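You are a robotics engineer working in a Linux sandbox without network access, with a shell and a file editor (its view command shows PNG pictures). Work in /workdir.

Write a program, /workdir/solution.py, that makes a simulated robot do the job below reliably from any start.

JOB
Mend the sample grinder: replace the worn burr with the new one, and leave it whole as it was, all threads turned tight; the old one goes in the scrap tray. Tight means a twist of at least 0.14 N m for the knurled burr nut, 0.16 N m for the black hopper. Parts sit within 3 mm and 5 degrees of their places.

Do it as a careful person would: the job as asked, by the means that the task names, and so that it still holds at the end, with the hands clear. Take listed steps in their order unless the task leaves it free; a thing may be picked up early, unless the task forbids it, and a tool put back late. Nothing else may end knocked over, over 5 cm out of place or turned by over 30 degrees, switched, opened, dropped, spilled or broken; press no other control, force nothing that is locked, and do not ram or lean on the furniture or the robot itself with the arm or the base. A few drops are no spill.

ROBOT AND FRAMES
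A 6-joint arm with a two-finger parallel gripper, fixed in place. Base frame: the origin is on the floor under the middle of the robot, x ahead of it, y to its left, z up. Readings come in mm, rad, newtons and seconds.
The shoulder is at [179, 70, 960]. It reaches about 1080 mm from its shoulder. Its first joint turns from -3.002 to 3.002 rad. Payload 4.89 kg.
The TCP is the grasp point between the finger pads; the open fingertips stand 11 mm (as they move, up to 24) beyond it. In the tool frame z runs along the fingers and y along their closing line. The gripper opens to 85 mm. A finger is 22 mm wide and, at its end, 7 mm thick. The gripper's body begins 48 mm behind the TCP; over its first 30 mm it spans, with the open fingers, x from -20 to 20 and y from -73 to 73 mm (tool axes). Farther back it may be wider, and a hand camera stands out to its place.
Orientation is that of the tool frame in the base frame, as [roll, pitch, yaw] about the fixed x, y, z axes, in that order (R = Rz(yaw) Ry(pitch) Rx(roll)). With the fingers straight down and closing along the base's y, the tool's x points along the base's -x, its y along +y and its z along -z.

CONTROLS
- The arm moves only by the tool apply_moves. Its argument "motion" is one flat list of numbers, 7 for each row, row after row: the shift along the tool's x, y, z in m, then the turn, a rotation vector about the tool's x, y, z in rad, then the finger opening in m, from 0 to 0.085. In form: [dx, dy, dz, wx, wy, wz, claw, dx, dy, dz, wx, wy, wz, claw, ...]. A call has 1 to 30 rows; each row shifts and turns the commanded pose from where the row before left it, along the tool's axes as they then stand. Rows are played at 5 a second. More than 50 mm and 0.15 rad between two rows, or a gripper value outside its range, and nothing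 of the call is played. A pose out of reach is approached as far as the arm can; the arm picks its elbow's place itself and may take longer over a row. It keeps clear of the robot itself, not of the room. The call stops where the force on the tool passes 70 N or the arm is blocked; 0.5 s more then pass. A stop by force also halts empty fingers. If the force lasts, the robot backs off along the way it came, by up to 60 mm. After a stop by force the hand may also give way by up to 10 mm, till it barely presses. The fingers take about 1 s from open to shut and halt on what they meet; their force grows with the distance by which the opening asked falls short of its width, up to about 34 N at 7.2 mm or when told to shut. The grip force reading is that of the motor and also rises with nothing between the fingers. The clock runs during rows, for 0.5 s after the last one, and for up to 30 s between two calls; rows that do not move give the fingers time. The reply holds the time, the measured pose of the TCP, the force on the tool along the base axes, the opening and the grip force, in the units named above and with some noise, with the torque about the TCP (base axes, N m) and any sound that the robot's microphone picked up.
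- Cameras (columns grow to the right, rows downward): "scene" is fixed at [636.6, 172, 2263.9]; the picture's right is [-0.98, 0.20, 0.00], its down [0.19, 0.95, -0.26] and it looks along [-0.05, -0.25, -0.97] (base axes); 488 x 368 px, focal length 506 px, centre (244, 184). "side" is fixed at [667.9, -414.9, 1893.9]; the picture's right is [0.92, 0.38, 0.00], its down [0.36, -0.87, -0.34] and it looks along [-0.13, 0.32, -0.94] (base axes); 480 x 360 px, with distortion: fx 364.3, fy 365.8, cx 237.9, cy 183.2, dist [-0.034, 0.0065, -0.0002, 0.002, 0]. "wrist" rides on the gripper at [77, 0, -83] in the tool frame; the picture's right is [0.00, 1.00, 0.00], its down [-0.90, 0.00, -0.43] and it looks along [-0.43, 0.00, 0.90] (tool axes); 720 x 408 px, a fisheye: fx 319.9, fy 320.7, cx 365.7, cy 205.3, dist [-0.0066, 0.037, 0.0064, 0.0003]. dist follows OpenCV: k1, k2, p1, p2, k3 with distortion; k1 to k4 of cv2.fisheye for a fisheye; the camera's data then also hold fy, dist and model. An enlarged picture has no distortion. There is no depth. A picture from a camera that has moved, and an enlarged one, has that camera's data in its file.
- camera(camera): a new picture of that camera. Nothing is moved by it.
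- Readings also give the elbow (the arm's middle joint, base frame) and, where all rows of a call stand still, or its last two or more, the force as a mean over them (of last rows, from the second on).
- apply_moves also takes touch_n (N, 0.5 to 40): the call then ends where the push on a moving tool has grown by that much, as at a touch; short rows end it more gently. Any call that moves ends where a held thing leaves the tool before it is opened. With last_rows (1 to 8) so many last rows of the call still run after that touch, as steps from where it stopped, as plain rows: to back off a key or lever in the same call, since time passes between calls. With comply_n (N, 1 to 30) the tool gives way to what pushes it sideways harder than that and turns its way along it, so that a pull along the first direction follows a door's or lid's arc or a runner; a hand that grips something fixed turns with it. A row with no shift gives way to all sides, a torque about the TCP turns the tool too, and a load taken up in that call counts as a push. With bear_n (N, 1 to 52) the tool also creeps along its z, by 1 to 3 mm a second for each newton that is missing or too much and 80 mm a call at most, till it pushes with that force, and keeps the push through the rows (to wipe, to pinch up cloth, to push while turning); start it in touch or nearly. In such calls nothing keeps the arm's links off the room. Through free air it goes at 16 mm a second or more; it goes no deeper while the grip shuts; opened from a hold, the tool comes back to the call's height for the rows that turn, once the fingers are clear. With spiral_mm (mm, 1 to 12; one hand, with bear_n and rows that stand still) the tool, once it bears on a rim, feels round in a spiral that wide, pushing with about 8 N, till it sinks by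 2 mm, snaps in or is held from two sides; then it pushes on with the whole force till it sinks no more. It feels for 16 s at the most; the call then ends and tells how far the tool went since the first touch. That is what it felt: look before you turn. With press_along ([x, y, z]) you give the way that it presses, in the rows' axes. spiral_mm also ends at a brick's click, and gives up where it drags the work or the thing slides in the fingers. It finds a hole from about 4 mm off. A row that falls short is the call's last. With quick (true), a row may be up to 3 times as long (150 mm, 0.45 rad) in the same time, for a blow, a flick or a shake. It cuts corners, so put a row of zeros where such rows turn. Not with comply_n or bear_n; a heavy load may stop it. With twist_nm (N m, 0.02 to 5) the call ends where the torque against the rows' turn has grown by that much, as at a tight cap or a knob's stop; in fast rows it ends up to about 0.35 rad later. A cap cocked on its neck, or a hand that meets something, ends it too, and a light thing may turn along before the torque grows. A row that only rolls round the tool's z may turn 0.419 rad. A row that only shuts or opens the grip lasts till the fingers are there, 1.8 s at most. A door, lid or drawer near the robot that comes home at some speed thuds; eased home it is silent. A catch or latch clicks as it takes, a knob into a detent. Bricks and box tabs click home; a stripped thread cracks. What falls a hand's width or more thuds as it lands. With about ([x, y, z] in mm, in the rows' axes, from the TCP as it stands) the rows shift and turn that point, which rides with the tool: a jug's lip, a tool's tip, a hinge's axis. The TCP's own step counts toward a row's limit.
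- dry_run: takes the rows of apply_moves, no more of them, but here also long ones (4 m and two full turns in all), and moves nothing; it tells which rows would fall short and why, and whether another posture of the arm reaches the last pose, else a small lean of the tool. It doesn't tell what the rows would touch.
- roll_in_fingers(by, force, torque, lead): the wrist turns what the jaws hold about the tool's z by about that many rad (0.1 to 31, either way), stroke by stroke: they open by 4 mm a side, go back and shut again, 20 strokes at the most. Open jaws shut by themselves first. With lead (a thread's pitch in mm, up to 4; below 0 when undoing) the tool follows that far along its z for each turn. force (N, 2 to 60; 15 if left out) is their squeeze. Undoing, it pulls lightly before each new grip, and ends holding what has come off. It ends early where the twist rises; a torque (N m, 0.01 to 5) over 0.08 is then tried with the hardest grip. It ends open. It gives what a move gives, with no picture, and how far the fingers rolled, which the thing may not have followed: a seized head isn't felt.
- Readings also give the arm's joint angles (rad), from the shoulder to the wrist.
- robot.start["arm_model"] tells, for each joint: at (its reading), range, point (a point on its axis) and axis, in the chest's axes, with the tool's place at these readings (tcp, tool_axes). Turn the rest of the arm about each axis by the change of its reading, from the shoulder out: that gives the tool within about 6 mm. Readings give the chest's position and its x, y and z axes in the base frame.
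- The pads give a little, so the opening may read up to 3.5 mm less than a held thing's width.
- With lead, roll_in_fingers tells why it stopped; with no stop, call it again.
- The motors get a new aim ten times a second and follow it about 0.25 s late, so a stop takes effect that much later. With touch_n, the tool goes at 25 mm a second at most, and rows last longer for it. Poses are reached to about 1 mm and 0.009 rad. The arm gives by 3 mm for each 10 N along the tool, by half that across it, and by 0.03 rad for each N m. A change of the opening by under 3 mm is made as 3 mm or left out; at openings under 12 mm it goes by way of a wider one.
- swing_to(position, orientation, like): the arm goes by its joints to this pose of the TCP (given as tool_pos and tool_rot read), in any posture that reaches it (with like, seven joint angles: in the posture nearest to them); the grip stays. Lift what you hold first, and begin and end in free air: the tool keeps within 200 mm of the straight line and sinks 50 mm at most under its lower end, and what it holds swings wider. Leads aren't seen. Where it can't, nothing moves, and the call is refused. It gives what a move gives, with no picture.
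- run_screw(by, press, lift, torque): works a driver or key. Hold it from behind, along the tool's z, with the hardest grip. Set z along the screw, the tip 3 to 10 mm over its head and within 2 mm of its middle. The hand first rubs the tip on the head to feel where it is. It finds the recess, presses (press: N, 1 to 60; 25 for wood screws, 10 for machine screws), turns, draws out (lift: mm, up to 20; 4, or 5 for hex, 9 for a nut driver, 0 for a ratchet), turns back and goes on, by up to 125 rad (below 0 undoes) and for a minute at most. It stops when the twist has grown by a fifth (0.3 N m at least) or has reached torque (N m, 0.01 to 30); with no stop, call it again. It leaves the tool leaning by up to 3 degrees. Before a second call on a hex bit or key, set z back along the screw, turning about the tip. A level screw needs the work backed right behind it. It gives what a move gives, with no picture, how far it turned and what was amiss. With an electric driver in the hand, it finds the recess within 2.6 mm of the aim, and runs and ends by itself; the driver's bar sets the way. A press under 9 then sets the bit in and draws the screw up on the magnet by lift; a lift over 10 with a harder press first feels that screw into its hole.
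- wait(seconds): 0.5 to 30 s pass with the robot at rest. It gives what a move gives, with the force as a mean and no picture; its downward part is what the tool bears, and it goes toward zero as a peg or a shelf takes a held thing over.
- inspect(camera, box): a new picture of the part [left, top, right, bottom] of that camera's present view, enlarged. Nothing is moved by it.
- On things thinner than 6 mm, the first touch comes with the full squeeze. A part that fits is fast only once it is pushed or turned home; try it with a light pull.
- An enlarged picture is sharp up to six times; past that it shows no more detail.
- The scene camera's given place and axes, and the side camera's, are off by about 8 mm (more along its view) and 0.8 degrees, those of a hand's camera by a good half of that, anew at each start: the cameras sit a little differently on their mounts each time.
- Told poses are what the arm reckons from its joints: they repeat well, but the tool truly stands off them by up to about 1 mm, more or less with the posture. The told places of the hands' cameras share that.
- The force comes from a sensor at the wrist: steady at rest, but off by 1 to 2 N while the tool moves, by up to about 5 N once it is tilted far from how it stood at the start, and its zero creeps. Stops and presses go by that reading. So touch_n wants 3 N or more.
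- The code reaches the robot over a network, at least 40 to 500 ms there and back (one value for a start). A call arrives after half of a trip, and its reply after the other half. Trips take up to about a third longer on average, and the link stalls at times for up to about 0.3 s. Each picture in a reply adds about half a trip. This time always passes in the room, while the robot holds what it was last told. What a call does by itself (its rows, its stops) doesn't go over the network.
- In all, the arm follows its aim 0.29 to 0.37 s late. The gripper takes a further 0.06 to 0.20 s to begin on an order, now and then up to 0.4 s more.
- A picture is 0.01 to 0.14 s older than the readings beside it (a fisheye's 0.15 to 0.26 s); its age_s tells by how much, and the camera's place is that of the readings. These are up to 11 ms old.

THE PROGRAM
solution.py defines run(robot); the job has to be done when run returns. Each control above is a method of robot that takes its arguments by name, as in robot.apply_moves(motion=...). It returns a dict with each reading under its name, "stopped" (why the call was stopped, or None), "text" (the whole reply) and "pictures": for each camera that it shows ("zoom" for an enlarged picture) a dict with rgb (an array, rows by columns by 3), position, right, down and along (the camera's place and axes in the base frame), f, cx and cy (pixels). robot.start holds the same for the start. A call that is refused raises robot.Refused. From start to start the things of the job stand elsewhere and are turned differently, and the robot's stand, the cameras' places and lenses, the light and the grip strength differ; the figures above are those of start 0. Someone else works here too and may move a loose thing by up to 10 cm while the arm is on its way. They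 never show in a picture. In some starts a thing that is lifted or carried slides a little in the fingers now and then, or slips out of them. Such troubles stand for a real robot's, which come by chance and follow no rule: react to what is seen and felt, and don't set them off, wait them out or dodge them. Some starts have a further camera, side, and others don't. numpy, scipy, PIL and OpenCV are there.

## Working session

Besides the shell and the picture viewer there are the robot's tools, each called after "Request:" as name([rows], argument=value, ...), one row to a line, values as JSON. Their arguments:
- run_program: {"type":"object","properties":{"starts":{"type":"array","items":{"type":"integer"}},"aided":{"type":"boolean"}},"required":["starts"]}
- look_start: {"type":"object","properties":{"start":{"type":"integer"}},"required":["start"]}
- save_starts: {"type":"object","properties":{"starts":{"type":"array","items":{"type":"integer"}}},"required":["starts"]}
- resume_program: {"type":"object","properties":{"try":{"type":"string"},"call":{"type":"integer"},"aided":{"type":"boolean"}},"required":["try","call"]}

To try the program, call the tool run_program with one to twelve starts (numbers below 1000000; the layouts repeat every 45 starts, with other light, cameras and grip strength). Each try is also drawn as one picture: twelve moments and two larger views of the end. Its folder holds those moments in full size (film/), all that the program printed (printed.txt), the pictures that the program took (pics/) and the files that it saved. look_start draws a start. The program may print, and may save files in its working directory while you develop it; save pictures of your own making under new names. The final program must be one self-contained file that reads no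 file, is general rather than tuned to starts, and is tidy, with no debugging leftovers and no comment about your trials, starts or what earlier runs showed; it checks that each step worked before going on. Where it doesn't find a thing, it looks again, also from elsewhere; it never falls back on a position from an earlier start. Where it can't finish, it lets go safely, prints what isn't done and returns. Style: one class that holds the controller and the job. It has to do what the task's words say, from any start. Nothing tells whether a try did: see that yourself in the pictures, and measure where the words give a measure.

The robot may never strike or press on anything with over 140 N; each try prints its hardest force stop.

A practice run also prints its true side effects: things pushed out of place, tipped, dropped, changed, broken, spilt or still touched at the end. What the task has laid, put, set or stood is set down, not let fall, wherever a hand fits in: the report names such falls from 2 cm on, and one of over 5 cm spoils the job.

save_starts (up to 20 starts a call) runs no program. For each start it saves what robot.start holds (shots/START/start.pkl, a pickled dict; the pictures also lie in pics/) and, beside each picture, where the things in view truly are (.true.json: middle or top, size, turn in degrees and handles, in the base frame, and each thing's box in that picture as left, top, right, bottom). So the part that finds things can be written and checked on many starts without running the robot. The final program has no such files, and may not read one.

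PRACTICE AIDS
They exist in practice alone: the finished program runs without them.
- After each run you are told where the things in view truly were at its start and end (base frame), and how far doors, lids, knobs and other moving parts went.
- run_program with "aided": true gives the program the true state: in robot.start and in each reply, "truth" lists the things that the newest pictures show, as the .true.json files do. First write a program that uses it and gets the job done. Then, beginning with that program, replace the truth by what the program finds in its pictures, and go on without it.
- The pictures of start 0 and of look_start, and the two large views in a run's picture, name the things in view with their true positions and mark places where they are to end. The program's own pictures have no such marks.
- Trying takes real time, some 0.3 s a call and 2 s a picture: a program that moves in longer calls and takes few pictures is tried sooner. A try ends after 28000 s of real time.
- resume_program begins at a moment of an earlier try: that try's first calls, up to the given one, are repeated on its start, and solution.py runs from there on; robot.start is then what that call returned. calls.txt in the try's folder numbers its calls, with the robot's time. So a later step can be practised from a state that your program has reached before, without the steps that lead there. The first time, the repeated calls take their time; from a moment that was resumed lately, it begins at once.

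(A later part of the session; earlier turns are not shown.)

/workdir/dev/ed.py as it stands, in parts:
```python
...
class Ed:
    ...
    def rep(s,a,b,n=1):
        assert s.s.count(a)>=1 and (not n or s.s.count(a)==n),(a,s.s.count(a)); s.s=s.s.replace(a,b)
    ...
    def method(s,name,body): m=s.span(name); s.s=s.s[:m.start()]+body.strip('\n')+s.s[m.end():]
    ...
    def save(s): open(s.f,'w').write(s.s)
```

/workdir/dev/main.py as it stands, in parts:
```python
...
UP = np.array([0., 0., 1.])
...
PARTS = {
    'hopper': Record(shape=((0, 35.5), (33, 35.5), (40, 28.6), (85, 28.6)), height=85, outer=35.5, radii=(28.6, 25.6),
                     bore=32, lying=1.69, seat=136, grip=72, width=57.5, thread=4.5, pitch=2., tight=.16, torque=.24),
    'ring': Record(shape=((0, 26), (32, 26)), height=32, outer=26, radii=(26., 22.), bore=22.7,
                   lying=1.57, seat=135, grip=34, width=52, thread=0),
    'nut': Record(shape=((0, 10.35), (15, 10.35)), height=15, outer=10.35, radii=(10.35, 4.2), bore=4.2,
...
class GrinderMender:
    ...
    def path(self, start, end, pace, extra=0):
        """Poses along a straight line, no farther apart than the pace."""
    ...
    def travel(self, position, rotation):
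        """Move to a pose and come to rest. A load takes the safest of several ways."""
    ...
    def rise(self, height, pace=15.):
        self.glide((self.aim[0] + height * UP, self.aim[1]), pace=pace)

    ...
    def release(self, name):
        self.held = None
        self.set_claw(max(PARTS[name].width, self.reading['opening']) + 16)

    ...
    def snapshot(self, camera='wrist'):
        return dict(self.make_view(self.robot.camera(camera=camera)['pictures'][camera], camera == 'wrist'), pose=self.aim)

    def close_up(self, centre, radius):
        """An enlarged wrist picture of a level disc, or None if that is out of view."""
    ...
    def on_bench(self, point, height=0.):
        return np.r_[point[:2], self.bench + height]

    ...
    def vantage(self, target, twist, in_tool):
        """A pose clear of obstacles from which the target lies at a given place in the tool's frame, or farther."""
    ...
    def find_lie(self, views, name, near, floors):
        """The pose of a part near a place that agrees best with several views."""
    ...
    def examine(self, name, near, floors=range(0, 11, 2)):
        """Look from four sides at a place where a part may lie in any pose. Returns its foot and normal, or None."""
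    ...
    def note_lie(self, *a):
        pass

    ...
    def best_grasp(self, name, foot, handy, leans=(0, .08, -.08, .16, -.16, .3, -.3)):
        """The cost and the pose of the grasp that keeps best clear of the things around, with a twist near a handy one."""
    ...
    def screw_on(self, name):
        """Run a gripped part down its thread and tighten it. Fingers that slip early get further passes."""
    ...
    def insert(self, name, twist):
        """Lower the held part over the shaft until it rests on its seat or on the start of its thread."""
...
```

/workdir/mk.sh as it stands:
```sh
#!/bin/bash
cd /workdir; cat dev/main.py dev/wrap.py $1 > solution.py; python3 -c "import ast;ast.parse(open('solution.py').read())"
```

```bash
cd /workdir && cat dev/ed.py && cat > /tmp/p1.py <<'E'
import sys; sys.path.insert(0,'dev')
from ed import Ed
e=Ed()
e.method('examine','''    def examine(self, name, near, floors=range(0, 11, 2)):
        """Look from four sides at a place where a part may lie in any pose, and in doubt from four more.

        Returns its foot and normal, or None.
        """
        part = PARTS[name]
        views = []
        for twists, offset, least in (((-2.35, -.8, .8, 2.35), -60, .55), ((-2.8, -1.5, 0., 1.5), -25, .44)):
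            middle = self.on_bench(near, np.mean(floors) + part.outer)
            for twist in sorted(twists, reverse=bool(self.twist() > 0)):
                self.travel(*self.vantage(middle, twist, (offset, 0, 100 + part.outer)))
                views.append(self.close_up(middle, 2 * part.outer + 45) or self.snapshot())
            lie = self.find_lie(views, name, near, floors)
            self.note_lie(name, near, floors, views, lie)
            if not .36 < lie.score < least:
                break
            near = self.middle(name, lie)
        return lie if lie.score > least else None
''')
e.rep("""# thread: length that is screwed; tight, torque: least and aimed twist.
""","""# sink: how much deeper it can be gripped on the bench than in the neck; thread: length that is screwed;
# tight, torque: least and aimed twist.
""")
e.rep("grip=27.5, width=33, thread=0)","grip=27.5, width=33, sink=2.5, thread=0)")
e.rep("width=57.5, thread=4.5","width=57.5, sink=0, thread=4.5")
e.rep("width=52, thread=0","width=52, sink=0, thread=0")
e.rep("width=20.4, thread=7.3","width=20.4, sink=0, thread=7.3")
e.rep("self.best_grasp(name, foot, (.8, -.8, 2., -2.)[self.retries % 4])[1]","self.best_grasp(name, foot - part.sink * UP, (.8, -.8, 2., -2.)[self.retries % 4])[1]")
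e.rep("distance = part.height - part.grip + 38","distance = part.height - part.grip + part.sink + 38")
e.rep("< self.bench + part.seat + part.thread + 1.8:","< self.bench + part.seat + part.thread + part.sink + 1.8:")
e.rep("""            self.screw_on(name)
        self.release(name)
""","""            self.screw_on(name)
        elif part.sink:
            self.rise(max(self.bench + part.seat + part.grip + .5 - self.aim[0][2], 0))
        self.release(name)
""")
e.rep("and -4 < z - PARTS[self.held].grip < 9","and -6 < z - PARTS[self.held].grip < 9")
e.save()
E
python3 /tmp/p1.py && diff dev/main.py dev/main_v5.py | head -80
```

```text
import re
class Ed:
    def __init__(s,f='/workdir/dev/main.py'): s.f=f; s.s=open(f).read()
    def rep(s,a,b,n=1):
        assert s.s.count(a)>=1 and (not n or s.s.count(a)==n),(a,s.s.count(a)); s.s=s.s.replace(a,b)
    def span(s,name):
        m=re.search(r'    def '+name+r'\(.*?(?=\n\n    (def |@|# ----)|\n\n\ndef run)',s.s,re.S); assert m,name; return m
    def method(s,name,body): m=s.span(name); s.s=s.s[:m.start()]+body.strip('\n')+s.s[m.end():]
    def after(s,name,body): m=s.span(name); s.s=s.s[:m.end()]+'\n\n'+body.strip('\n')+s.s[m.end():]
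    def drop(s,name): m=s.span(name); s.s=s.s[:m.start()]+s.s[m.end()+2:]
    def save(s): open(s.f,'w').write(s.s)
21,22c21
< # sink: how much deeper it can be gripped on the bench than in the neck; thread: length that is screwed;
< # tight, torque: least and aimed twist.
---
> # thread: length that is screwed; tight, torque: least and aimed twist.
24c23
<             lying=1.92, seat=143, grip=27.5, width=33, sink=2.5, thread=0)
---
>             lying=1.92, seat=143, grip=27.5, width=33, thread=0)
27c26
<                      bore=32, lying=1.69, seat=136, grip=72, width=57.5, sink=0, thread=4.5, pitch=2., tight=.16, torque=.24),
---
>                      bore=32, lying=1.69, seat=136, grip=72, width=57.5, thread=4.5, pitch=2., tight=.16, torque=.24),
29c28
<                    lying=1.57, seat=135, grip=34, width=52, sink=0, thread=0),
---
>                    lying=1.57, seat=135, grip=34, width=52, thread=0),
31c30
<                   lying=1.57, seat=167, grip=26, width=20.4, sink=0, thread=7.3, pitch=1.25, tight=.14, torque=.22),
---
>                   lying=1.57, seat=167, grip=26, width=20.4, thread=7.3, pitch=1.25, tight=.14, torque=.22),
645,648c644
<         """Look from four sides at a place where a part may lie in any pose, and in doubt from four more.
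< 
<         Returns its foot and normal, or None.
<         """
---
>         """Look from four sides at a place where a part may lie in any pose. Returns its foot and normal, or None."""
650,651c646
<         views = []
<         for twists, offset, least in (((-2.35, -.8, .8, 2.35), -60, .55), ((-2.8, -1.5, 0., 1.5), -25, .44)):
---
>         for least in (.55, .47):
653,654c648,650
<             for twist in sorted(twists, reverse=bool(self.twist() > 0)):
<                 self.travel(*self.vantage(middle, twist, (offset, 0, 100 + part.outer)))
---
>             views = []
>             for twist in sorted((-2.35, -.8, .8, 2.35), reverse=bool(self.twist() > 0)):
>                 self.travel(*self.vantage(middle, twist, (-60, 0, 100 + part.outer)))
658c654
<             if not .36 < lie.score < least:
---
>             if not .4 < lie.score < least:
1161c1157
<         position, rotation = self.best_grasp(name, foot - part.sink * UP, (.8, -.8, 2., -2.)[self.retries % 4])[1]
---
>         position, rotation = self.best_grasp(name, foot, (.8, -.8, 2., -2.)[self.retries % 4])[1]
1163c1159
<         distance = part.height - part.grip + part.sink + 38
---
>         distance = part.height - part.grip + 38
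1308c1304
<             if self.held_foot()[2] < self.bench + part.seat + part.thread + part.sink + 1.8:
---
>             if self.held_foot()[2] < self.bench + part.seat + part.thread + 1.8:
1401c1397
<         return np.hypot(x, y) < offset and -self.hold.normal[2] > np.cos(tilt) and -6 < z - PARTS[self.held].grip < 9
---
>         return np.hypot(x, y) < offset and -self.hold.normal[2] > np.cos(tilt) and -4 < z - PARTS[self.held].grip < 9
1430,1431d1425
<         elif part.sink:
<             self.rise(max(self.bench + part.seat + part.grip + .5 - self.aim[0][2], 0))
```

```bash
cd /workdir && ./mk.sh
```

```text
(no output)
```

Request:
run_program(starts=[21,24,14,11,6,66], aided=true)

```text
start 21: the program ran to its end; ended at 682 s after 291 calls; force stops 0; side effects: none; picture: runs/026_start21/film.png
truly, at the start (base frame, mm): sample grinder middle [485.0, -331.0, 999.0], turned 152.0 degrees; new burr middle [569.0, -132.0, 922.0], turned 39.0 degrees; red cutting ring middle [474.0, -351.0, 1061.0], turned 152.0 degrees; knurled burr nut middle [474.0, -351.0, 1084.0], turned 152.0 degrees; black hopper middle [474.0, -351.0, 1088.0], turned 152.0 degrees; worn burr middle [474.0, -351.0, 1065.0], turned 152.0 degrees; scrap top [768.0, -323.0, 914.0], turned 68.0 degrees
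truly, at the end (base frame, mm): sample grinder middle [484.0, -331.0, 999.0], turned 152.0 degrees; new burr middle [474.0, -351.0, 1065.0], turned 15.0 degrees; red cutting ring middle [474.0, -351.0, 1061.0], turned 128.0 degrees; knurled burr nut middle [474.0, -351.0, 1084.0], turned 93.0 degrees; black hopper middle [474.0, -351.0, 1089.0], turned 21.0 degrees; worn burr middle [769.0, -323.0, 926.0], turned 138.0 degrees; scrap top [768.0, -323.0, 914.0], turned 68.0 degrees; scrap tray middle [768.0, -323.0, 921.0], turned 68.0 degrees; grinder leaflet middle [628.0, -545.0, 1043.0], turned 180.0 degrees; tea towel middle [1051.0, -370.0, 911.0], its own corners [[846.0, -212.0, 911.0], [843.0, -513.0, 911.0], [1246.0, -522.0, 911.0], [1248.0, -221.0, 911.0]], 100% lying open; top sink unit drawer middle [796.0, -322.0, 777.0], slid to 0.0 (shut 0.0, open 475.0)
truly, parts that move: top sink unit drawer slides from 0 (shut) to 475 (open) mm: 0 at the start, 0 to 0 on the way, 0 at the end; second sink unit drawer slides from 0 (shut) to 475 (open) mm: 0 at the start, 0 to 0 on the way, 0 at the end
The grinder is mended.

start 24: the program ran to its end; ended at 693 s after 303 calls; force stops 0; side effects: none; picture: runs/026_start24/film.png
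truly, at the start (base frame, mm): sample grinder middle [613.0, -286.0, 999.0], turned -151.0 degrees; new burr middle [703.0, -120.0, 922.0], turned 169.0 degrees; red cutting ring middle [624.0, -306.0, 1061.0], turned -151.0 degrees; knurled burr nut middle [624.0, -306.0, 1084.0], turned -151.0 degrees; black hopper middle [624.0, -306.0, 1088.0], turned -151.0 degrees; worn burr middle [624.0, -306.0, 1065.0], turned -151.0 degrees; scrap top [810.0, -179.0, 914.0], turned 176.0 degrees
truly, at the end (base frame, mm): sample grinder middle [613.0, -286.0, 999.0], turned -151.0 degrees; new burr middle [624.0, -306.0, 1065.0], turned 148.0 degrees; red cutting ring middle [623.0, -306.0, 1061.0], turned -151.0 degrees; knurled burr nut middle [623.0, -306.0, 1084.0], turned 64.0 degrees; black hopper middle [623.0, -306.0, 1089.0], turned -125.0 degrees; worn burr middle [811.0, -181.0, 926.0], turned -166.0 degrees; scrap top [810.0, -179.0, 914.0], turned 176.0 degrees; scrap tray middle [810.0, -179.0, 921.0], turned 176.0 degrees; tea towel middle [1101.0, -320.0, 911.0], its own corners [[896.0, -162.0, 911.0], [893.0, -463.0, 911.0], [1296.0, -472.0, 911.0], [1298.0, -171.0, 911.0]], 100% lying open; top sink unit drawer middle [846.0, -272.0, 777.0], slid to 0.0 (shut 0.0, open 475.0); grinder leaflet middle [663.0, -518.0, 1043.0], turned -179.0 degrees
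truly, parts that move: top sink unit drawer slides from 0 (shut) to 475 (open) mm: 0 at the start, 0 to 0 on the way, 0 at the end; second sink unit drawer slides from 0 (shut) to 475 (open) mm: 0 at the start, 0 to 0 on the way, 0 at the end
The grinder is mended.

start 14: the program ran to its end; ended at 207 s after 100 calls; force stops 0; side effects: none; picture: runs/026_start14/film.png
truly, at the start (base frame, mm): sample grinder middle [464.0, -253.0, 999.0], turned -178.0 degrees; new burr middle [679.0, -103.0, 922.0], turned 166.0 degrees; red cutting ring middle [465.0, -276.0, 1061.0], turned -178.0 degrees; knurled burr nut middle [465.0, -275.0, 1084.0], turned -178.0 degrees; black hopper middle [465.0, -275.0, 1088.0], turned -178.0 degrees; worn burr middle [465.0, -276.0, 1065.0], turned -178.0 degrees; scrap top [592.0, -152.0, 914.0], turned 93.0 degrees; grinder leaflet middle [604.0, -500.0, 1043.0], turned -174.0 degrees
truly, at the end (base frame, mm): sample grinder middle [464.0, -253.0, 999.0], turned -178.0 degrees; new burr middle [679.0, -103.0, 922.0], turned 166.0 degrees; red cutting ring middle [711.0, -169.0, 926.0], turned -150.0 degrees; black hopper middle [656.0, -323.0, 952.0], turned 60.0 degrees; worn burr middle [465.0, -276.0, 1065.0], turned -178.0 degrees; scrap top [592.0, -152.0, 914.0], turned 93.0 degrees; scrap tray middle [592.0, -152.0, 921.0], turned 93.0 degrees; grinder leaflet middle [604.0, -500.0, 1043.0], turned -174.0 degrees; top sink unit drawer middle [796.0, -272.0, 777.0], slid to 0.0 (shut 0.0, open 475.0); tea towel middle [1051.0, -320.0, 911.0], its own corners [[846.0, -162.0, 911.0], [843.0, -463.0, 911.0], [1246.0, -472.0, 911.0], [1248.0, -171.0, 911.0]], 100% lying open
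truly, parts that move: top sink unit drawer slides from 0 (shut) to 475 (open) mm: 0 at the start, 0 to 0 on the way, 0 at the end; second sink unit drawer slides from 0 (shut) to 475 (open) mm: 0 at the start, 0 to 0 on the way, 0 at the end
Giving up: the ring cannot be set down. Not done: take off the ring, take off the nut, put the worn burr in the tray, fit the new burr, fit the nut, fit the ring, fit the hopper, check the tray.

start 11: the program ran to its end; ended at 160 s after 83 calls; force stops 0; side effects: none; picture: runs/026_start11/film.png
truly, at the start (base frame, mm): sample grinder middle [775.0, -230.0, 999.0], turned 162.0 degrees; new burr middle [657.0, -141.0, 922.0], turned 82.0 degrees; red cutting ring middle [768.0, -252.0, 1061.0], turned 162.0 degrees; knurled burr nut middle [768.0, -252.0, 1084.0], turned 162.0 degrees; black hopper middle [768.0, -252.0, 1088.0], turned 162.0 degrees; scrap top [951.0, -163.0, 914.0], turned 178.0 degrees
truly, at the end (base frame, mm): sample grinder middle [775.0, -230.0, 999.0], turned 162.0 degrees; new burr middle [657.0, -141.0, 922.0], turned 82.0 degrees; red cutting ring middle [768.0, -252.0, 1061.0], turned 162.0 degrees; knurled burr nut middle [768.0, -252.0, 1084.0], turned 162.0 degrees; black hopper middle [606.0, -265.0, 952.0], turned -120.0 degrees; worn burr middle [768.0, -252.0, 1065.0], turned 162.0 degrees; scrap top [951.0, -163.0, 914.0], turned 178.0 degrees; grinder leaflet middle [798.0, -483.0, 1043.0], turned 177.0 degrees; scrap tray middle [951.0, -163.0, 921.0], turned 178.0 degrees
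truly, parts that move: top sink unit drawer slides from 0 (shut) to 475 (open) mm: 0 at the start, 0 to 0 on the way, 0 at the end
Giving up: the hopper cannot be set down. Not done: take off the hopper, take off the ring, take off the nut, put the worn burr in the tray, fit the new burr, fit the nut, fit the ring, fit the hopper, check the tray.

start 6: the program ran to its end; ended at 635 s after 296 calls; force stops 0; side effects: none; picture: runs/026_start6/film.png
truly, at the start (base frame, mm): sample grinder middle [630.0, -262.0, 999.0], turned -136.0 degrees; new burr middle [644.0, -75.0, 922.0], turned -118.0 degrees; red cutting ring middle [646.0, -278.0, 1061.0], turned -136.0 degrees; knurled burr nut middle [646.0, -278.0, 1084.0], turned -136.0 degrees; black hopper middle [646.0, -278.0, 1088.0], turned -136.0 degrees; worn burr middle [646.0, -278.0, 1065.0], turned -136.0 degrees; scrap top [866.0, -239.0, 914.0], turned 155.0 degrees
truly, at the end (base frame, mm): sample grinder middle [630.0, -262.0, 999.0], turned -136.0 degrees; new burr middle [646.0, -278.0, 1065.0], turned -136.0 degrees; black hopper middle [646.0, -278.0, 1089.0], turned 98.0 degrees; worn burr middle [866.0, -240.0, 926.0], turned -56.0 degrees; scrap top [866.0, -239.0, 914.0], turned 155.0 degrees; scrap tray middle [866.0, -239.0, 921.0], turned 155.0 degrees; grinder leaflet middle [700.0, -507.0, 1043.0], turned -173.0 degrees; tea towel middle [1151.0, -320.0, 911.0], its own corners [[946.0, -162.0, 911.0], [943.0, -463.0, 911.0], [1346.0, -472.0, 911.0], [1348.0, -171.0, 911.0]], 100% lying open; top sink unit drawer middle [896.0, -272.0, 777.0], slid to 0.0 (shut 0.0, open 475.0)
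truly, parts that move: top sink unit drawer slides from 0 (shut) to 475 (open) mm: 0 at the start, 0 to 0 on the way, 0 at the end; second sink unit drawer slides from 0 (shut) to 475 (open) mm: 0 at the start, 0 to 0 on the way, 0 at the end
Setback: the nut is no longer where it was.
The grinder is mended.

start 66: the program ran to its end; ended at 717 s after 350 calls; force stops 0; side effects: none; picture: runs/026_start66/film.png
truly, at the start (base frame, mm): sample grinder middle [485.0, -331.0, 999.0], turned 152.0 degrees; new burr middle [569.0, -132.0, 922.0], turned 39.0 degrees; red cutting ring middle [474.0, -351.0, 1061.0], turned 152.0 degrees; knurled burr nut middle [474.0, -351.0, 1084.0], turned 152.0 degrees; black hopper middle [474.0, -351.0, 1088.0], turned 152.0 degrees; worn burr middle [474.0, -351.0, 1065.0], turned 152.0 degrees; scrap top [768.0, -323.0, 914.0], turned 68.0 degrees
truly, at the end (base frame, mm): sample grinder middle [484.0, -331.0, 999.0], turned 152.0 degrees; new burr middle [474.0, -351.0, 1065.0], turned 14.0 degrees; red cutting ring middle [682.0, -325.0, 935.0], turned 122.0 degrees; knurled burr nut middle [474.0, -351.0, 1084.0], turned 75.0 degrees; black hopper middle [649.0, -269.0, 952.0], turned 42.0 degrees; worn burr middle [767.0, -317.0, 926.0], turned 134.0 degrees; scrap top [766.0, -317.0, 914.0], turned 65.0 degrees; scrap tray middle [766.0, -317.0, 921.0], turned 65.0 degrees; grinder leaflet middle [628.0, -545.0, 1043.0], turned 180.0 degrees; top sink unit drawer middle [796.0, -322.0, 777.0], slid to 0.0 (shut 0.0, open 475.0); tea towel middle [1051.0, -370.0, 911.0], its own corners [[846.0, -212.0, 911.0], [843.0, -513.0, 911.0], [1246.0, -522.0, 911.0], [1248.0, -221.0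, 911.0]], 100% lying open
truly, parts that move: top sink unit drawer slides from 0 (shut) to 475 (open) mm: 0 at the start, 0 to 0 on the way, 0 at the end; second sink unit drawer slides from 0 (shut) to 475 (open) mm: 0 at the start, 0 to 0 on the way, 0 at the end
Setback: the ring slipped out of the fingers.
Setback: the fingers met something on their way to the ring.
Setback: the fingers met something on their way to the ring.
Setback: the fingers met something on their way to the ring.
Setback: the fingers met something on their way to the ring.
Setback: the fingers met something on their way to the ring.
Giving up: a step failed again and again. Not done: fit the ring, fit the hopper, check the tray.
```

```bash
cd /workdir && cut -c1-200 runs/026_start11/log.txt | sed -n '/< prepare/,$p'; echo; cut -c1-200 runs/026_start14/log.txt | sed -n '/remove ring/,$p'; grep "< study" runs/026_start1[14]/log.txt runs/019_start1[14]/log.txt
```

```text
  33   58.9 < prepare card ('(810.6 -389.6 911.6)', '(-0.06 -1.00)', 2.05) true [798.0, -483.0, 1043.0] tray (951.1 -161.6 933.6) 1.12 true [951.0, -163.0, 914.0]
  33   58.9 > remove hopper
  33   58.9 > find_spot hopper
  35   61.5    . bare (0.997)
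  35   61.5 > look_at_grinder (-2.8)
  37   67.9    m nut r=0.92 q=1.00 c=(768.7 -251.4 1093.1) n=(0.0 0.0) err(0.7 0.6 1.6) truetilt 0 (-0.07 0.46)True
  37   67.9 < look_at_grinder axis (768.8 -251.4 911.6)
  40   76.5 > unscrew hopper
  41   80.4    roll -5.5 p-axis (-0.1 -0.3 210.1) F (-1.1 0.2 -0.1) Tz -0.03 op 56.7 gf 23.9
  46   91.3    roll -5.5 p-axis (-0.1 -0.2 211.6) F (-0.6 -0.4 0.1) Tz -0.03 op 57.5 gf 25.3
  51  102.7    roll -5.5 p-axis (0.2 0.2 213.4) F (-0.2 -0.6 -0.3) Tz -0.01 op 57.2 gf 28.8
  53  105.8 > put_aside
  53  105.8 > set_down (708.6 -83.6 911.6) (2.8)
  54  110.8 > look_in_hand
  55  110.8    m hopper r=0.38 q=0.54 c=(714.6 -85.7 1023.6) n=(-1.1 1.2) err(7.4 -3.6 13.1) truetilt 0 (-0.14 -0.17)True
  56  110.8    m hopper r=0.65 q=0.72 c=(713.2 -88.8 1020.7) n=(-4.2 4.3) err(8.3 -9.0 10.4) truetilt 0 (-0.12 -0.18)True
  57  110.8    m hopper r=0.65 q=0.73 c=(713.1 -88.7 1020.4) n=(-3.8 4.5) err(7.9 -9.0 10.1) truetilt 0 (-0.12 -0.18)True
  57  110.8 < look_in_hand True foot (15.9 2.9 72.2) n (-5.7 -1.2)
  58  114.3    ~ {'touch_n': 4.0} stopped in row 9: touch p (706.0 -80.1 994.1) F (-0.1 -0.4 -0.9) op 56.4
  59  115.6 > find_spot hopper
  61  122.5    . bare (0.769)
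  61  122.5 > set_down (612.6 -323.6 911.6) (0.4)
  62  125.2 > look_in_hand
  63  125.2    m hopper r=0.59 q=0.74 c=(614.6 -324.5 1019.0) n=(1.2 -0.1) err(-9.3 4.6 8.5) truetilt 4 (-0.11 -0.16)True
  63  125.2 < look_in_hand True foot (16.3 1.8 72.4) n (-6.5 -0.6)
  64  127.7    ~ {'touch_n': 4.0} stopped in row 9: touch p (620.7 -327.4 994.4) F (0.0 -0.3 -0.2) op 56.4
  65  129.1 > find_spot hopper
  67  132.7    . bare (0.970)
  67  132.7 > set_down (600.6 -203.6 911.6) (0.0)
  68  136.2 > look_in_hand
  69  136.2    m hopper r=0.63 q=0.71 c=(602.1 -206.1 1018.9) n=(0.6 0.3) err(-6.4 4.7 6.4) truetilt 3 (-0.13 -0.19)True
  69  136.2 < look_in_hand True foot (15.1 -0.4 73.2) n (-6.6 0.2)
  70  138.8    ~ {'touch_n': 4.0} stopped in row 9: touch p (606.9 -208.2 994.4) F (0.1 -0.1 0.8) op 56.4
  71  140.1 ! put_aside RuntimeError('the hopper cannot be set down')
  71  140.1 ! remove RuntimeError('the hopper cannot be set down')
  71  140.1 > clear_hand
  72  143.1 > put_aside
  72  143.1 > find_spot hopper
  74  147.5    . bare (0.666)
  74  147.5 > set_down (600.6 -263.6 911.6) (0.4)
  75  150.2 > look_in_hand
  76  150.2    m hopper r=0.60 q=0.69 c=(599.9 -263.1 1021.6) n=(1.3 0.0) err(-11.0 2.9 8.1) truetilt 4 (-0.09 -0.16)True
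  77  150.2    m hopper r=0.61 q=0.72 c=(599.9 -263.1 1021.7) n=(1.3 -0.3) err(-11.1 3.2 8.2) truetilt 4 (-0.08 -0.13)True
  78  150.2    m hopper r=0.64 q=0.78 c=(603.0 -265.3 1018.5) n=(-1.3 0.1) err(-6.0 0.6 5.0) truetilt 4 (-0.10 -0.16)True
  78  150.2 < look_in_hand True foot (11.3 -1.1 76.3) n (-5.4 0.2)
  79  153.8    ~ {'touch_n': 4.0} stopped in row 9: touch p (606.0 -264.2 993.8) F (-0.1 -0.8 0.1) op 56.4
  81  156.7 > clear_hand
  83  159.9 cpu 10 MB 326

  58  118.3 > remove ring
  58  118.3 > find_spot ring
  60  123.9    . bare (0.986)
  60  123.9 > look_at_grinder (0.0)
  62  127.2    m nut r=0.94 q=1.00 c=(464.7 -275.4 1091.4) n=(0.0 0.0) err(-0.3 -0.4 -0.1) truetilt 0 (0.06 0.82)True
  62  127.2 < look_at_grinder axis (464.7 -275.3 910.0)
  66  138.3 > put_aside
  66  138.3 > set_down (717.2 -227.2 910.0) (-0.8)
  67  143.3 > look_in_hand
  68  143.3    m ring r=0.63 q=0.78 c=(715.3 -223.8 967.0) n=(5.8 -1.0) err(-3.4 4.4 7.1) truetilt 0 (0.43 -0.06)True
  68  143.3 < look_in_hand True foot (5.2 -4.1 33.9) n (-2.2 5.2)
  69  146.0    ~ {'touch_n': 4.0} stopped in row 9: touch p (717.8 -228.7 951.7) F (-0.3 0.1 -0.7) op 50.8
  70  147.4 > find_spot ring
  72  151.3    . bare (0.904)
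  72  151.3 > set_down (753.2 -191.2 910.0) (0.0)
  73  155.1 > look_in_hand
  74  155.1    m ring r=0.70 q=0.78 c=(753.6 -187.2 966.0) n=(0.4 0.9) err(-6.5 3.6 6.0) truetilt 5 (0.69 -0.08)True
  74  155.1 < look_in_hand True foot (7.4 -1.0 34.1) n (-2.3 6.2)
  75  157.7    ~ {'touch_n': 4.0} stopped in row 9: touch p (758.1 -194.3 952.4) F (0.4 0.1 0.5) op 50.8
  76  159.0 > find_spot ring
  78  163.0    . bare (0.938)
  78  163.0 > set_down (753.2 -263.2 910.0) (-1.2)
  79  167.3 > look_in_hand
  80  167.3    m ring r=0.55 q=0.74 c=(753.4 -261.1 964.6) n=(-0.3 -0.0) err(0.5 8.9 11.6) truetilt 6 (0.02 -0.05)True
  80  167.3 < look_in_hand True foot (10.0 -1.8 34.3) n (-2.4 5.9)
  81  169.3    ~ {'touch_n': 4.0} stopped in row 6: touch p (749.8 -270.2 959.7) F (0.3 0.7 0.9) op 50.8
  82  170.7 ! put_aside RuntimeError('the ring cannot be set down')
  82  170.7 ! remove RuntimeError('the ring cannot be set down')
  82  170.7 > clear_hand
  83  173.4 > put_aside
  83  173.4 > find_spot ring
  85  180.0    . bare (1.000)
  85  180.0 > set_down (417.2 -95.2 910.0) (0.0)
  86  183.7 > look_in_hand
  87  183.7    m ring r=0.48 q=0.70 c=(413.9 -94.1 964.9) n=(2.0 -0.8) err(-12.6 5.2 13.9) truetilt 6 (0.05 -0.09)True
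  87  183.7 < look_in_hand True foot (15.2 -3.6 34.4) n (-4.2 6.2)
  88  185.6    ~ {'touch_n': 4.0} stopped in row 5: touch p (425.0 -101.4 961.5) F (0.0 0.4 -0.6) op 50.8
  89  186.9 > find_spot ring
  91  193.7    . bare (0.896)
  91  193.7 > set_down (705.2 -167.2 910.0) (0.0)
  92  197.2 > look_in_hand
  93  197.2    m ring r=0.53 q=0.69 c=(705.3 -166.0 966.9) n=(1.1 0.0) err(-15.0 5.0 13.9) truetilt 6 (0.08 -0.09)True
  94  197.2    m ring r=0.77 q=1.00 c=(718.4 -171.3 952.9) n=(-4.6 -4.1) err(-0.3 0.8 -0.0) truetilt 6 (0.78 -0.09)True
  95  197.2    m ring r=0.91 q=1.00 c=(718.5 -171.4 952.7) n=(-4.7 -4.0) err(-0.2 0.8 -0.2) truetilt 6 (0.80 -0.09)True
  95  197.2 < look_in_hand True foot (1.4 -0.5 49.7) n (-1.9 0.5)
  96  200.5    ~ {'touch_n': 4.0} stopped in row 8: touch p (710.0 -170.0 960.4) F (-0.1 0.1 0.3) op 50.8
  98  203.2 > clear_hand
 100  207.3 cpu 11 MB 328
runs/026_start11/log.txt:  26   44.2 < study_grinder mount (4.6 -1.2 -1.5) (0.09 -0.02 0.97) axis (768.6 -251.6 911.6)
runs/026_start14/log.txt:  26   41.5 < study_grinder mount (-0.2 2.8 -0.3) (-0.03 0.15 -0.12) axis (465.2 -275.2 910.0)
runs/019_start11/log.txt:  26   43.8 < study_grinder mount (4.4 -1.3 -1.3) (0.10 -0.05 0.98) axis (768.6 -251.6 911.5)
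runs/019_start14/log.txt:  26   41.6 < study_grinder mount (-0.2 2.5 0.3) (-0.03 0.13 -0.04) axis (465.2 -275.2 910.0)
```

```bash
cd /workdir && cut -c1-200 runs/026_start66/log.txt | sed -n '/fit ring/,$p' | head -60;  cut -c1-200 runs/026_start6/log.txt | sed -n '/fit nut/,/insert nut/p'
```

```text
 255  470.2 > fit ring
 255  470.2 > look_at_grinder
 257  471.9    m nut r=0.89 q=0.97 c=(473.6 -350.9 1090.9) n=(0.0 0.0) err(-0.4 0.1 -0.6) truetilt 0 (0.06 0.80)True
 257  471.9 < look_at_grinder axis (473.6 -350.9 909.8)
 257  471.9 > pick ring
 257  471.9 > find_loose ring
 260  475.3    m ring r=0.98 q=1.00 c=(641.8 -398.7 941.7) n=(0.0 0.0) err(-0.2 0.3 -0.3) truetilt 0 (0.82 -0.13)True
 262  478.1    m ring r=0.97 q=1.00 c=(641.7 -398.6 942.0) n=(0.0 0.0) err(-0.3 0.4 -0.0) truetilt 0 (0.86 -0.09)True
 267  488.3    ~ {} stopped in row 8: the held thing left the tool p (638.0 -352.4 1044.8) F (0.0 0.3 -0.1) op 43.2
 267  488.3 > lose ring (638.0 -352.4 1044.8)
 267  488.3 ! fit InterruptedError('the ring slipped out of the fingers')
 267  488.3 > clear_hand
 269  491.6 > fit ring
 269  491.6 > pick ring
 269  491.6 > find_loose ring
 272  494.3    m ring r=0.55 q=0.67 c=(650.9 -278.8 942.7) n=(0.0 0.0) err(-35.1 50.2 -9.3) truetilt 90 (0.02 0.06)False
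 280  511.5    lie ring score 0.59 c=(685.1 -328.2 935.8) n=(0.87 0.50 -0.00) tilt 90 err (-0.9 0.8 -0.2) truetilt 90 yaw 121.0
 280  511.5 > turn_over ring
 283  533.4    ~ {'touch_n': 5.0} stopped in row 16: touch p (690.6 -341.5 961.8) F (-0.6 0.1 0.1) op 66.4
 283  533.4 ! turn_over InterruptedError('the fingers met something on their way to the ring')
 283  533.4 ! find_loose InterruptedError('the fingers met something on their way to the ring')
 283  533.4 ! pick InterruptedError('the fingers met something on their way to the ring')
 283  533.4 ! fit InterruptedError('the fingers met something on their way to the ring')
 283  533.4 > clear_hand
 285  537.9 > fit ring
 285  537.9 > pick ring
 285  537.9 > find_loose ring
 288  542.5    m ring r=0.69 q=0.79 c=(651.3 -275.4 941.1) n=(0.0 0.0) err(-33.7 51.6 -9.9) truetilt 90 (0.03 0.07)False
 289  542.5    m ring r=0.52 q=0.69 c=(646.2 -282.4 943.5) n=(0.0 0.0) err(-38.8 44.6 -7.5) truetilt 90 (0.02 0.03)False
 297  559.9    lie ring score 0.60 c=(683.8 -325.7 935.8) n=(0.87 0.50 0.00) tilt 90 err (-1.2 1.3 0.8) truetilt 90 yaw 121.0
 297  559.9 > turn_over ring
 299  577.7    ~ {'touch_n': 5.0} stopped in row 23: touch p (689.8 -338.7 961.5) F (-0.2 0.1 0.5) op 66.4
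 299  577.7 ! turn_over InterruptedError('the fingers met something on their way to the ring')
 299  577.7 ! find_loose InterruptedError('the fingers met something on their way to the ring')
 299  577.7 ! pick InterruptedError('the fingers met something on their way to the ring')
 299  577.7 ! fit InterruptedError('the fingers met something on their way to the ring')
 299  577.7 > clear_hand
 301  582.3 > fit ring
 301  582.3 > pick ring
 301  582.3 > find_loose ring
 304  587.0    m ring r=0.68 q=0.82 c=(650.1 -273.1 941.1) n=(0.0 0.0) err(-33.9 53.9 -9.9) truetilt 90 (0.03 0.08)False
 305  587.0    m ring r=0.53 q=0.63 c=(644.8 -279.6 945.8) n=(0.0 0.0) err(-39.2 47.4 -5.2) truetilt 90 (0.02 0.05)False
 313  604.3    lie ring score 0.60 c=(682.5 -324.4 935.8) n=(0.87 0.50 0.00) tilt 90 err (-1.5 2.6 0.8) truetilt 90 yaw 121.0
 313  604.3 > turn_over ring
 315  622.0    ~ {'touch_n': 5.0} stopped in row 22: touch p (691.4 -337.2 964.5) F (-0.8 1.1 1.7) op 66.1
 315  622.0 ! turn_over InterruptedError('the fingers met something on their way to the ring')
 315  622.0 ! find_loose InterruptedError('the fingers met something on their way to the ring')
 315  622.0 ! pick InterruptedError('the fingers met something on their way to the ring')
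 315  622.0 ! fit InterruptedError('the fingers met something on their way to the ring')
 315  622.0 > clear_hand
 317  626.5 > fit ring
 317  626.5 > pick ring
 317  626.5 > find_loose ring
 320  630.0    m ring r=0.69 q=0.74 c=(650.0 -271.9 941.5) n=(0.0 0.0) err(-32.0 53.1 -9.5) truetilt 90 (0.04 0.06)False
 321  630.0    m ring r=0.53 q=0.73 c=(642.4 -277.2 943.8) n=(0.0 0.0) err(-39.6 47.8 -7.2) truetilt 90 (0.01 0.02)False
 329  647.3    lie ring score 0.61 c=(681.2 -323.1 935.8) n=(0.87 0.50 0.00) tilt 90 err (-0.8 1.9 0.8) truetilt 90 yaw 122.0
 329  647.3 > turn_over ring
 332  670.6    ~ {'touch_n': 5.0} stopped in row 24: touch p (687.9 -337.0 962.6) F (-0.5 0.5 0.2) op 66.1
 332  670.6 ! turn_over InterruptedError('the fingers met something on their way to the ring')
 332  670.6 ! find_loose InterruptedError('the fingers met something on their way to the ring')
 152  341.8 > fit nut
 152  341.8 > look_at_grinder
 154  344.0    m neck r=0.93 q=1.00 c=(645.5 -278.1 1057.4) n=(0.0 0.0) vs axis(-0.2 -0.2 0.7) (-0.17 -0.23)True
 154  344.0 < look_at_grinder axis (645.5 -278.0 910.1)
 154  344.0 > pick nut
 154  344.0 > find_loose nut
 157  347.4    m nut r=0.89 q=1.00 c=(549.9 -134.6 923.8) n=(0.0 0.0) err(-0.1 0.4 -0.7) truetilt 0 (0.04 0.77)True
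 159  351.4    m nut r=0.16 q=0.78 c=(540.7 -128.0 927.5) n=(0.0 0.0) err(60.7 75.0 3.0) truetilt 0 (0.01 0.01)False
 159  351.4 ! pick InterruptedError('the nut is no longer where it was')
 159  351.4 ! fit InterruptedError('the nut is no longer where it was')
 159  351.4 > clear_hand
 161  356.5 > fit nut
 161  356.5 > pick nut
 161  356.5 > find_loose nut
 164  358.9    m nut r=0.87 q=0.99 c=(479.1 -203.6 923.9) n=(0.0 0.0) err(-0.9 -0.6 -0.6) truetilt 0 (0.10 0.95)True
 166  363.6    m nut r=0.87 q=0.98 c=(479.3 -203.5 924.6) n=(0.0 0.0) err(-0.7 -0.5 0.1) truetilt 0 (0.09 0.93)True
 171  377.8 > look_in_hand
 172  377.8    m nut r=0.83 q=1.00 c=(645.7 -278.4 1116.9) n=(0.0 -0.0) err(-0.3 -0.4 -0.6) truetilt 0 (0.08 0.92)True
 172  377.8 < look_in_hand True foot (-0.0 0.0 26.4) n (0.1 -0.2)
 172  377.8 > insert nut (0.0)
```

```bash
cd /workdir; cat dev/lib2.py mont2.py; ls runs/026_start11/pics | tail -n 22; ls runs/026_start14/pics | tail -n 24
```

```text
import pickle,glob,json,sys,numpy as np
from PIL import Image
sys.path.insert(0,'dev'); import main
_js={}
def pic_of(d,x):
    if d not in _js: _js[d]=[(f,json.load(open(f))) for f in sorted(glob.glob(d+'/pics/*zoom.json'))]
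    c=[(f,j) for f,j in _js[d] if abs(j['f']-x['f'])<.6 and abs(j['cx']-x['cx'])<.6 and np.linalg.norm(np.array(j['position'])-x['pos'])<.3]
    return min(c,key=lambda c:np.linalg.norm(np.array(c[1]['position'])-x['pos'])) if c else (None,None)
def robot_for(d,x):
    f,j=pic_of(d,x)
    if not f: return None
    g=main.GrinderMender.__new__(main.GrinderMender); g.mount=x['mount']; g.axis=x['axis']; g.bench=x['bench']; g.wood=x['wood']; g.held=x['held']; g.file=f[:-4]+'png'
    v={k:(np.array(a,float) if isinstance(a,list) else a) for k,a in j.items()}; v['rgb']=np.array(Image.open(g.file).convert('RGB'))
    view=g.make_view(v,True); g.close_up=lambda *a:view; g.notes=[]; g.note=lambda *a:g.notes.append(a)
    return g
import sys
from PIL import Image, ImageDraw
out,cols,W=sys.argv[1],int(sys.argv[2]),int(sys.argv[3]); files=sys.argv[4:]
ims=[Image.open(f).convert('RGB') for f in files]
ims=[i.resize((W,int(i.height*W/i.width)),Image.LANCZOS) for i in ims]
H=max(i.height for i in ims); rows=(len(ims)+cols-1)//cols
m=Image.new('RGB',(W*cols,H*rows)); d=ImageDraw.Draw(m)
for k,i in enumerate(ims):
    m.paste(i,((k%cols)*W,(k//cols)*H)); p=files[k].split('/'); d.text(((k%cols)*W+3,(k//cols)*H+3),(p[-3] if len(p)>2 else '')+' '+p[-1],fill=(255,255,0))
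m.save(out)
071_zoom.json
071_zoom.png
072_zoom.json
072_zoom.png
073_zoom.json
073_zoom.png
078_wrist.json
078_wrist.png
080_zoom.json
080_zoom.png
085_wrist.json
085_wrist.png
088_zoom.json
088_zoom.png
094_wrist.json
094_wrist.png
096_zoom.json
096_zoom.png
097_zoom.json
097_zoom.png
098_zoom.json
098_zoom.png
079_zoom.json
079_zoom.png
087_zoom.json
087_zoom.png
092_wrist.json
092_wrist.png
094_zoom.json
094_zoom.png
099_wrist.json
099_wrist.png
101_zoom.json
101_zoom.png
107_wrist.json
107_wrist.png
110_zoom.json
110_zoom.png
115_wrist.json
115_wrist.png
117_zoom.json
117_zoom.png
118_zoom.json
118_zoom.png
119_zoom.json
119_zoom.png
```

```bash
cd /workdir && python3 mont2.py m.png 3 440 runs/026_start11/pics/07[12]_zoom.png runs/026_start11/pics/080_zoom.png runs/026_start14/pics/{087,094,110}_zoom.png
```

```text
(no output)
```

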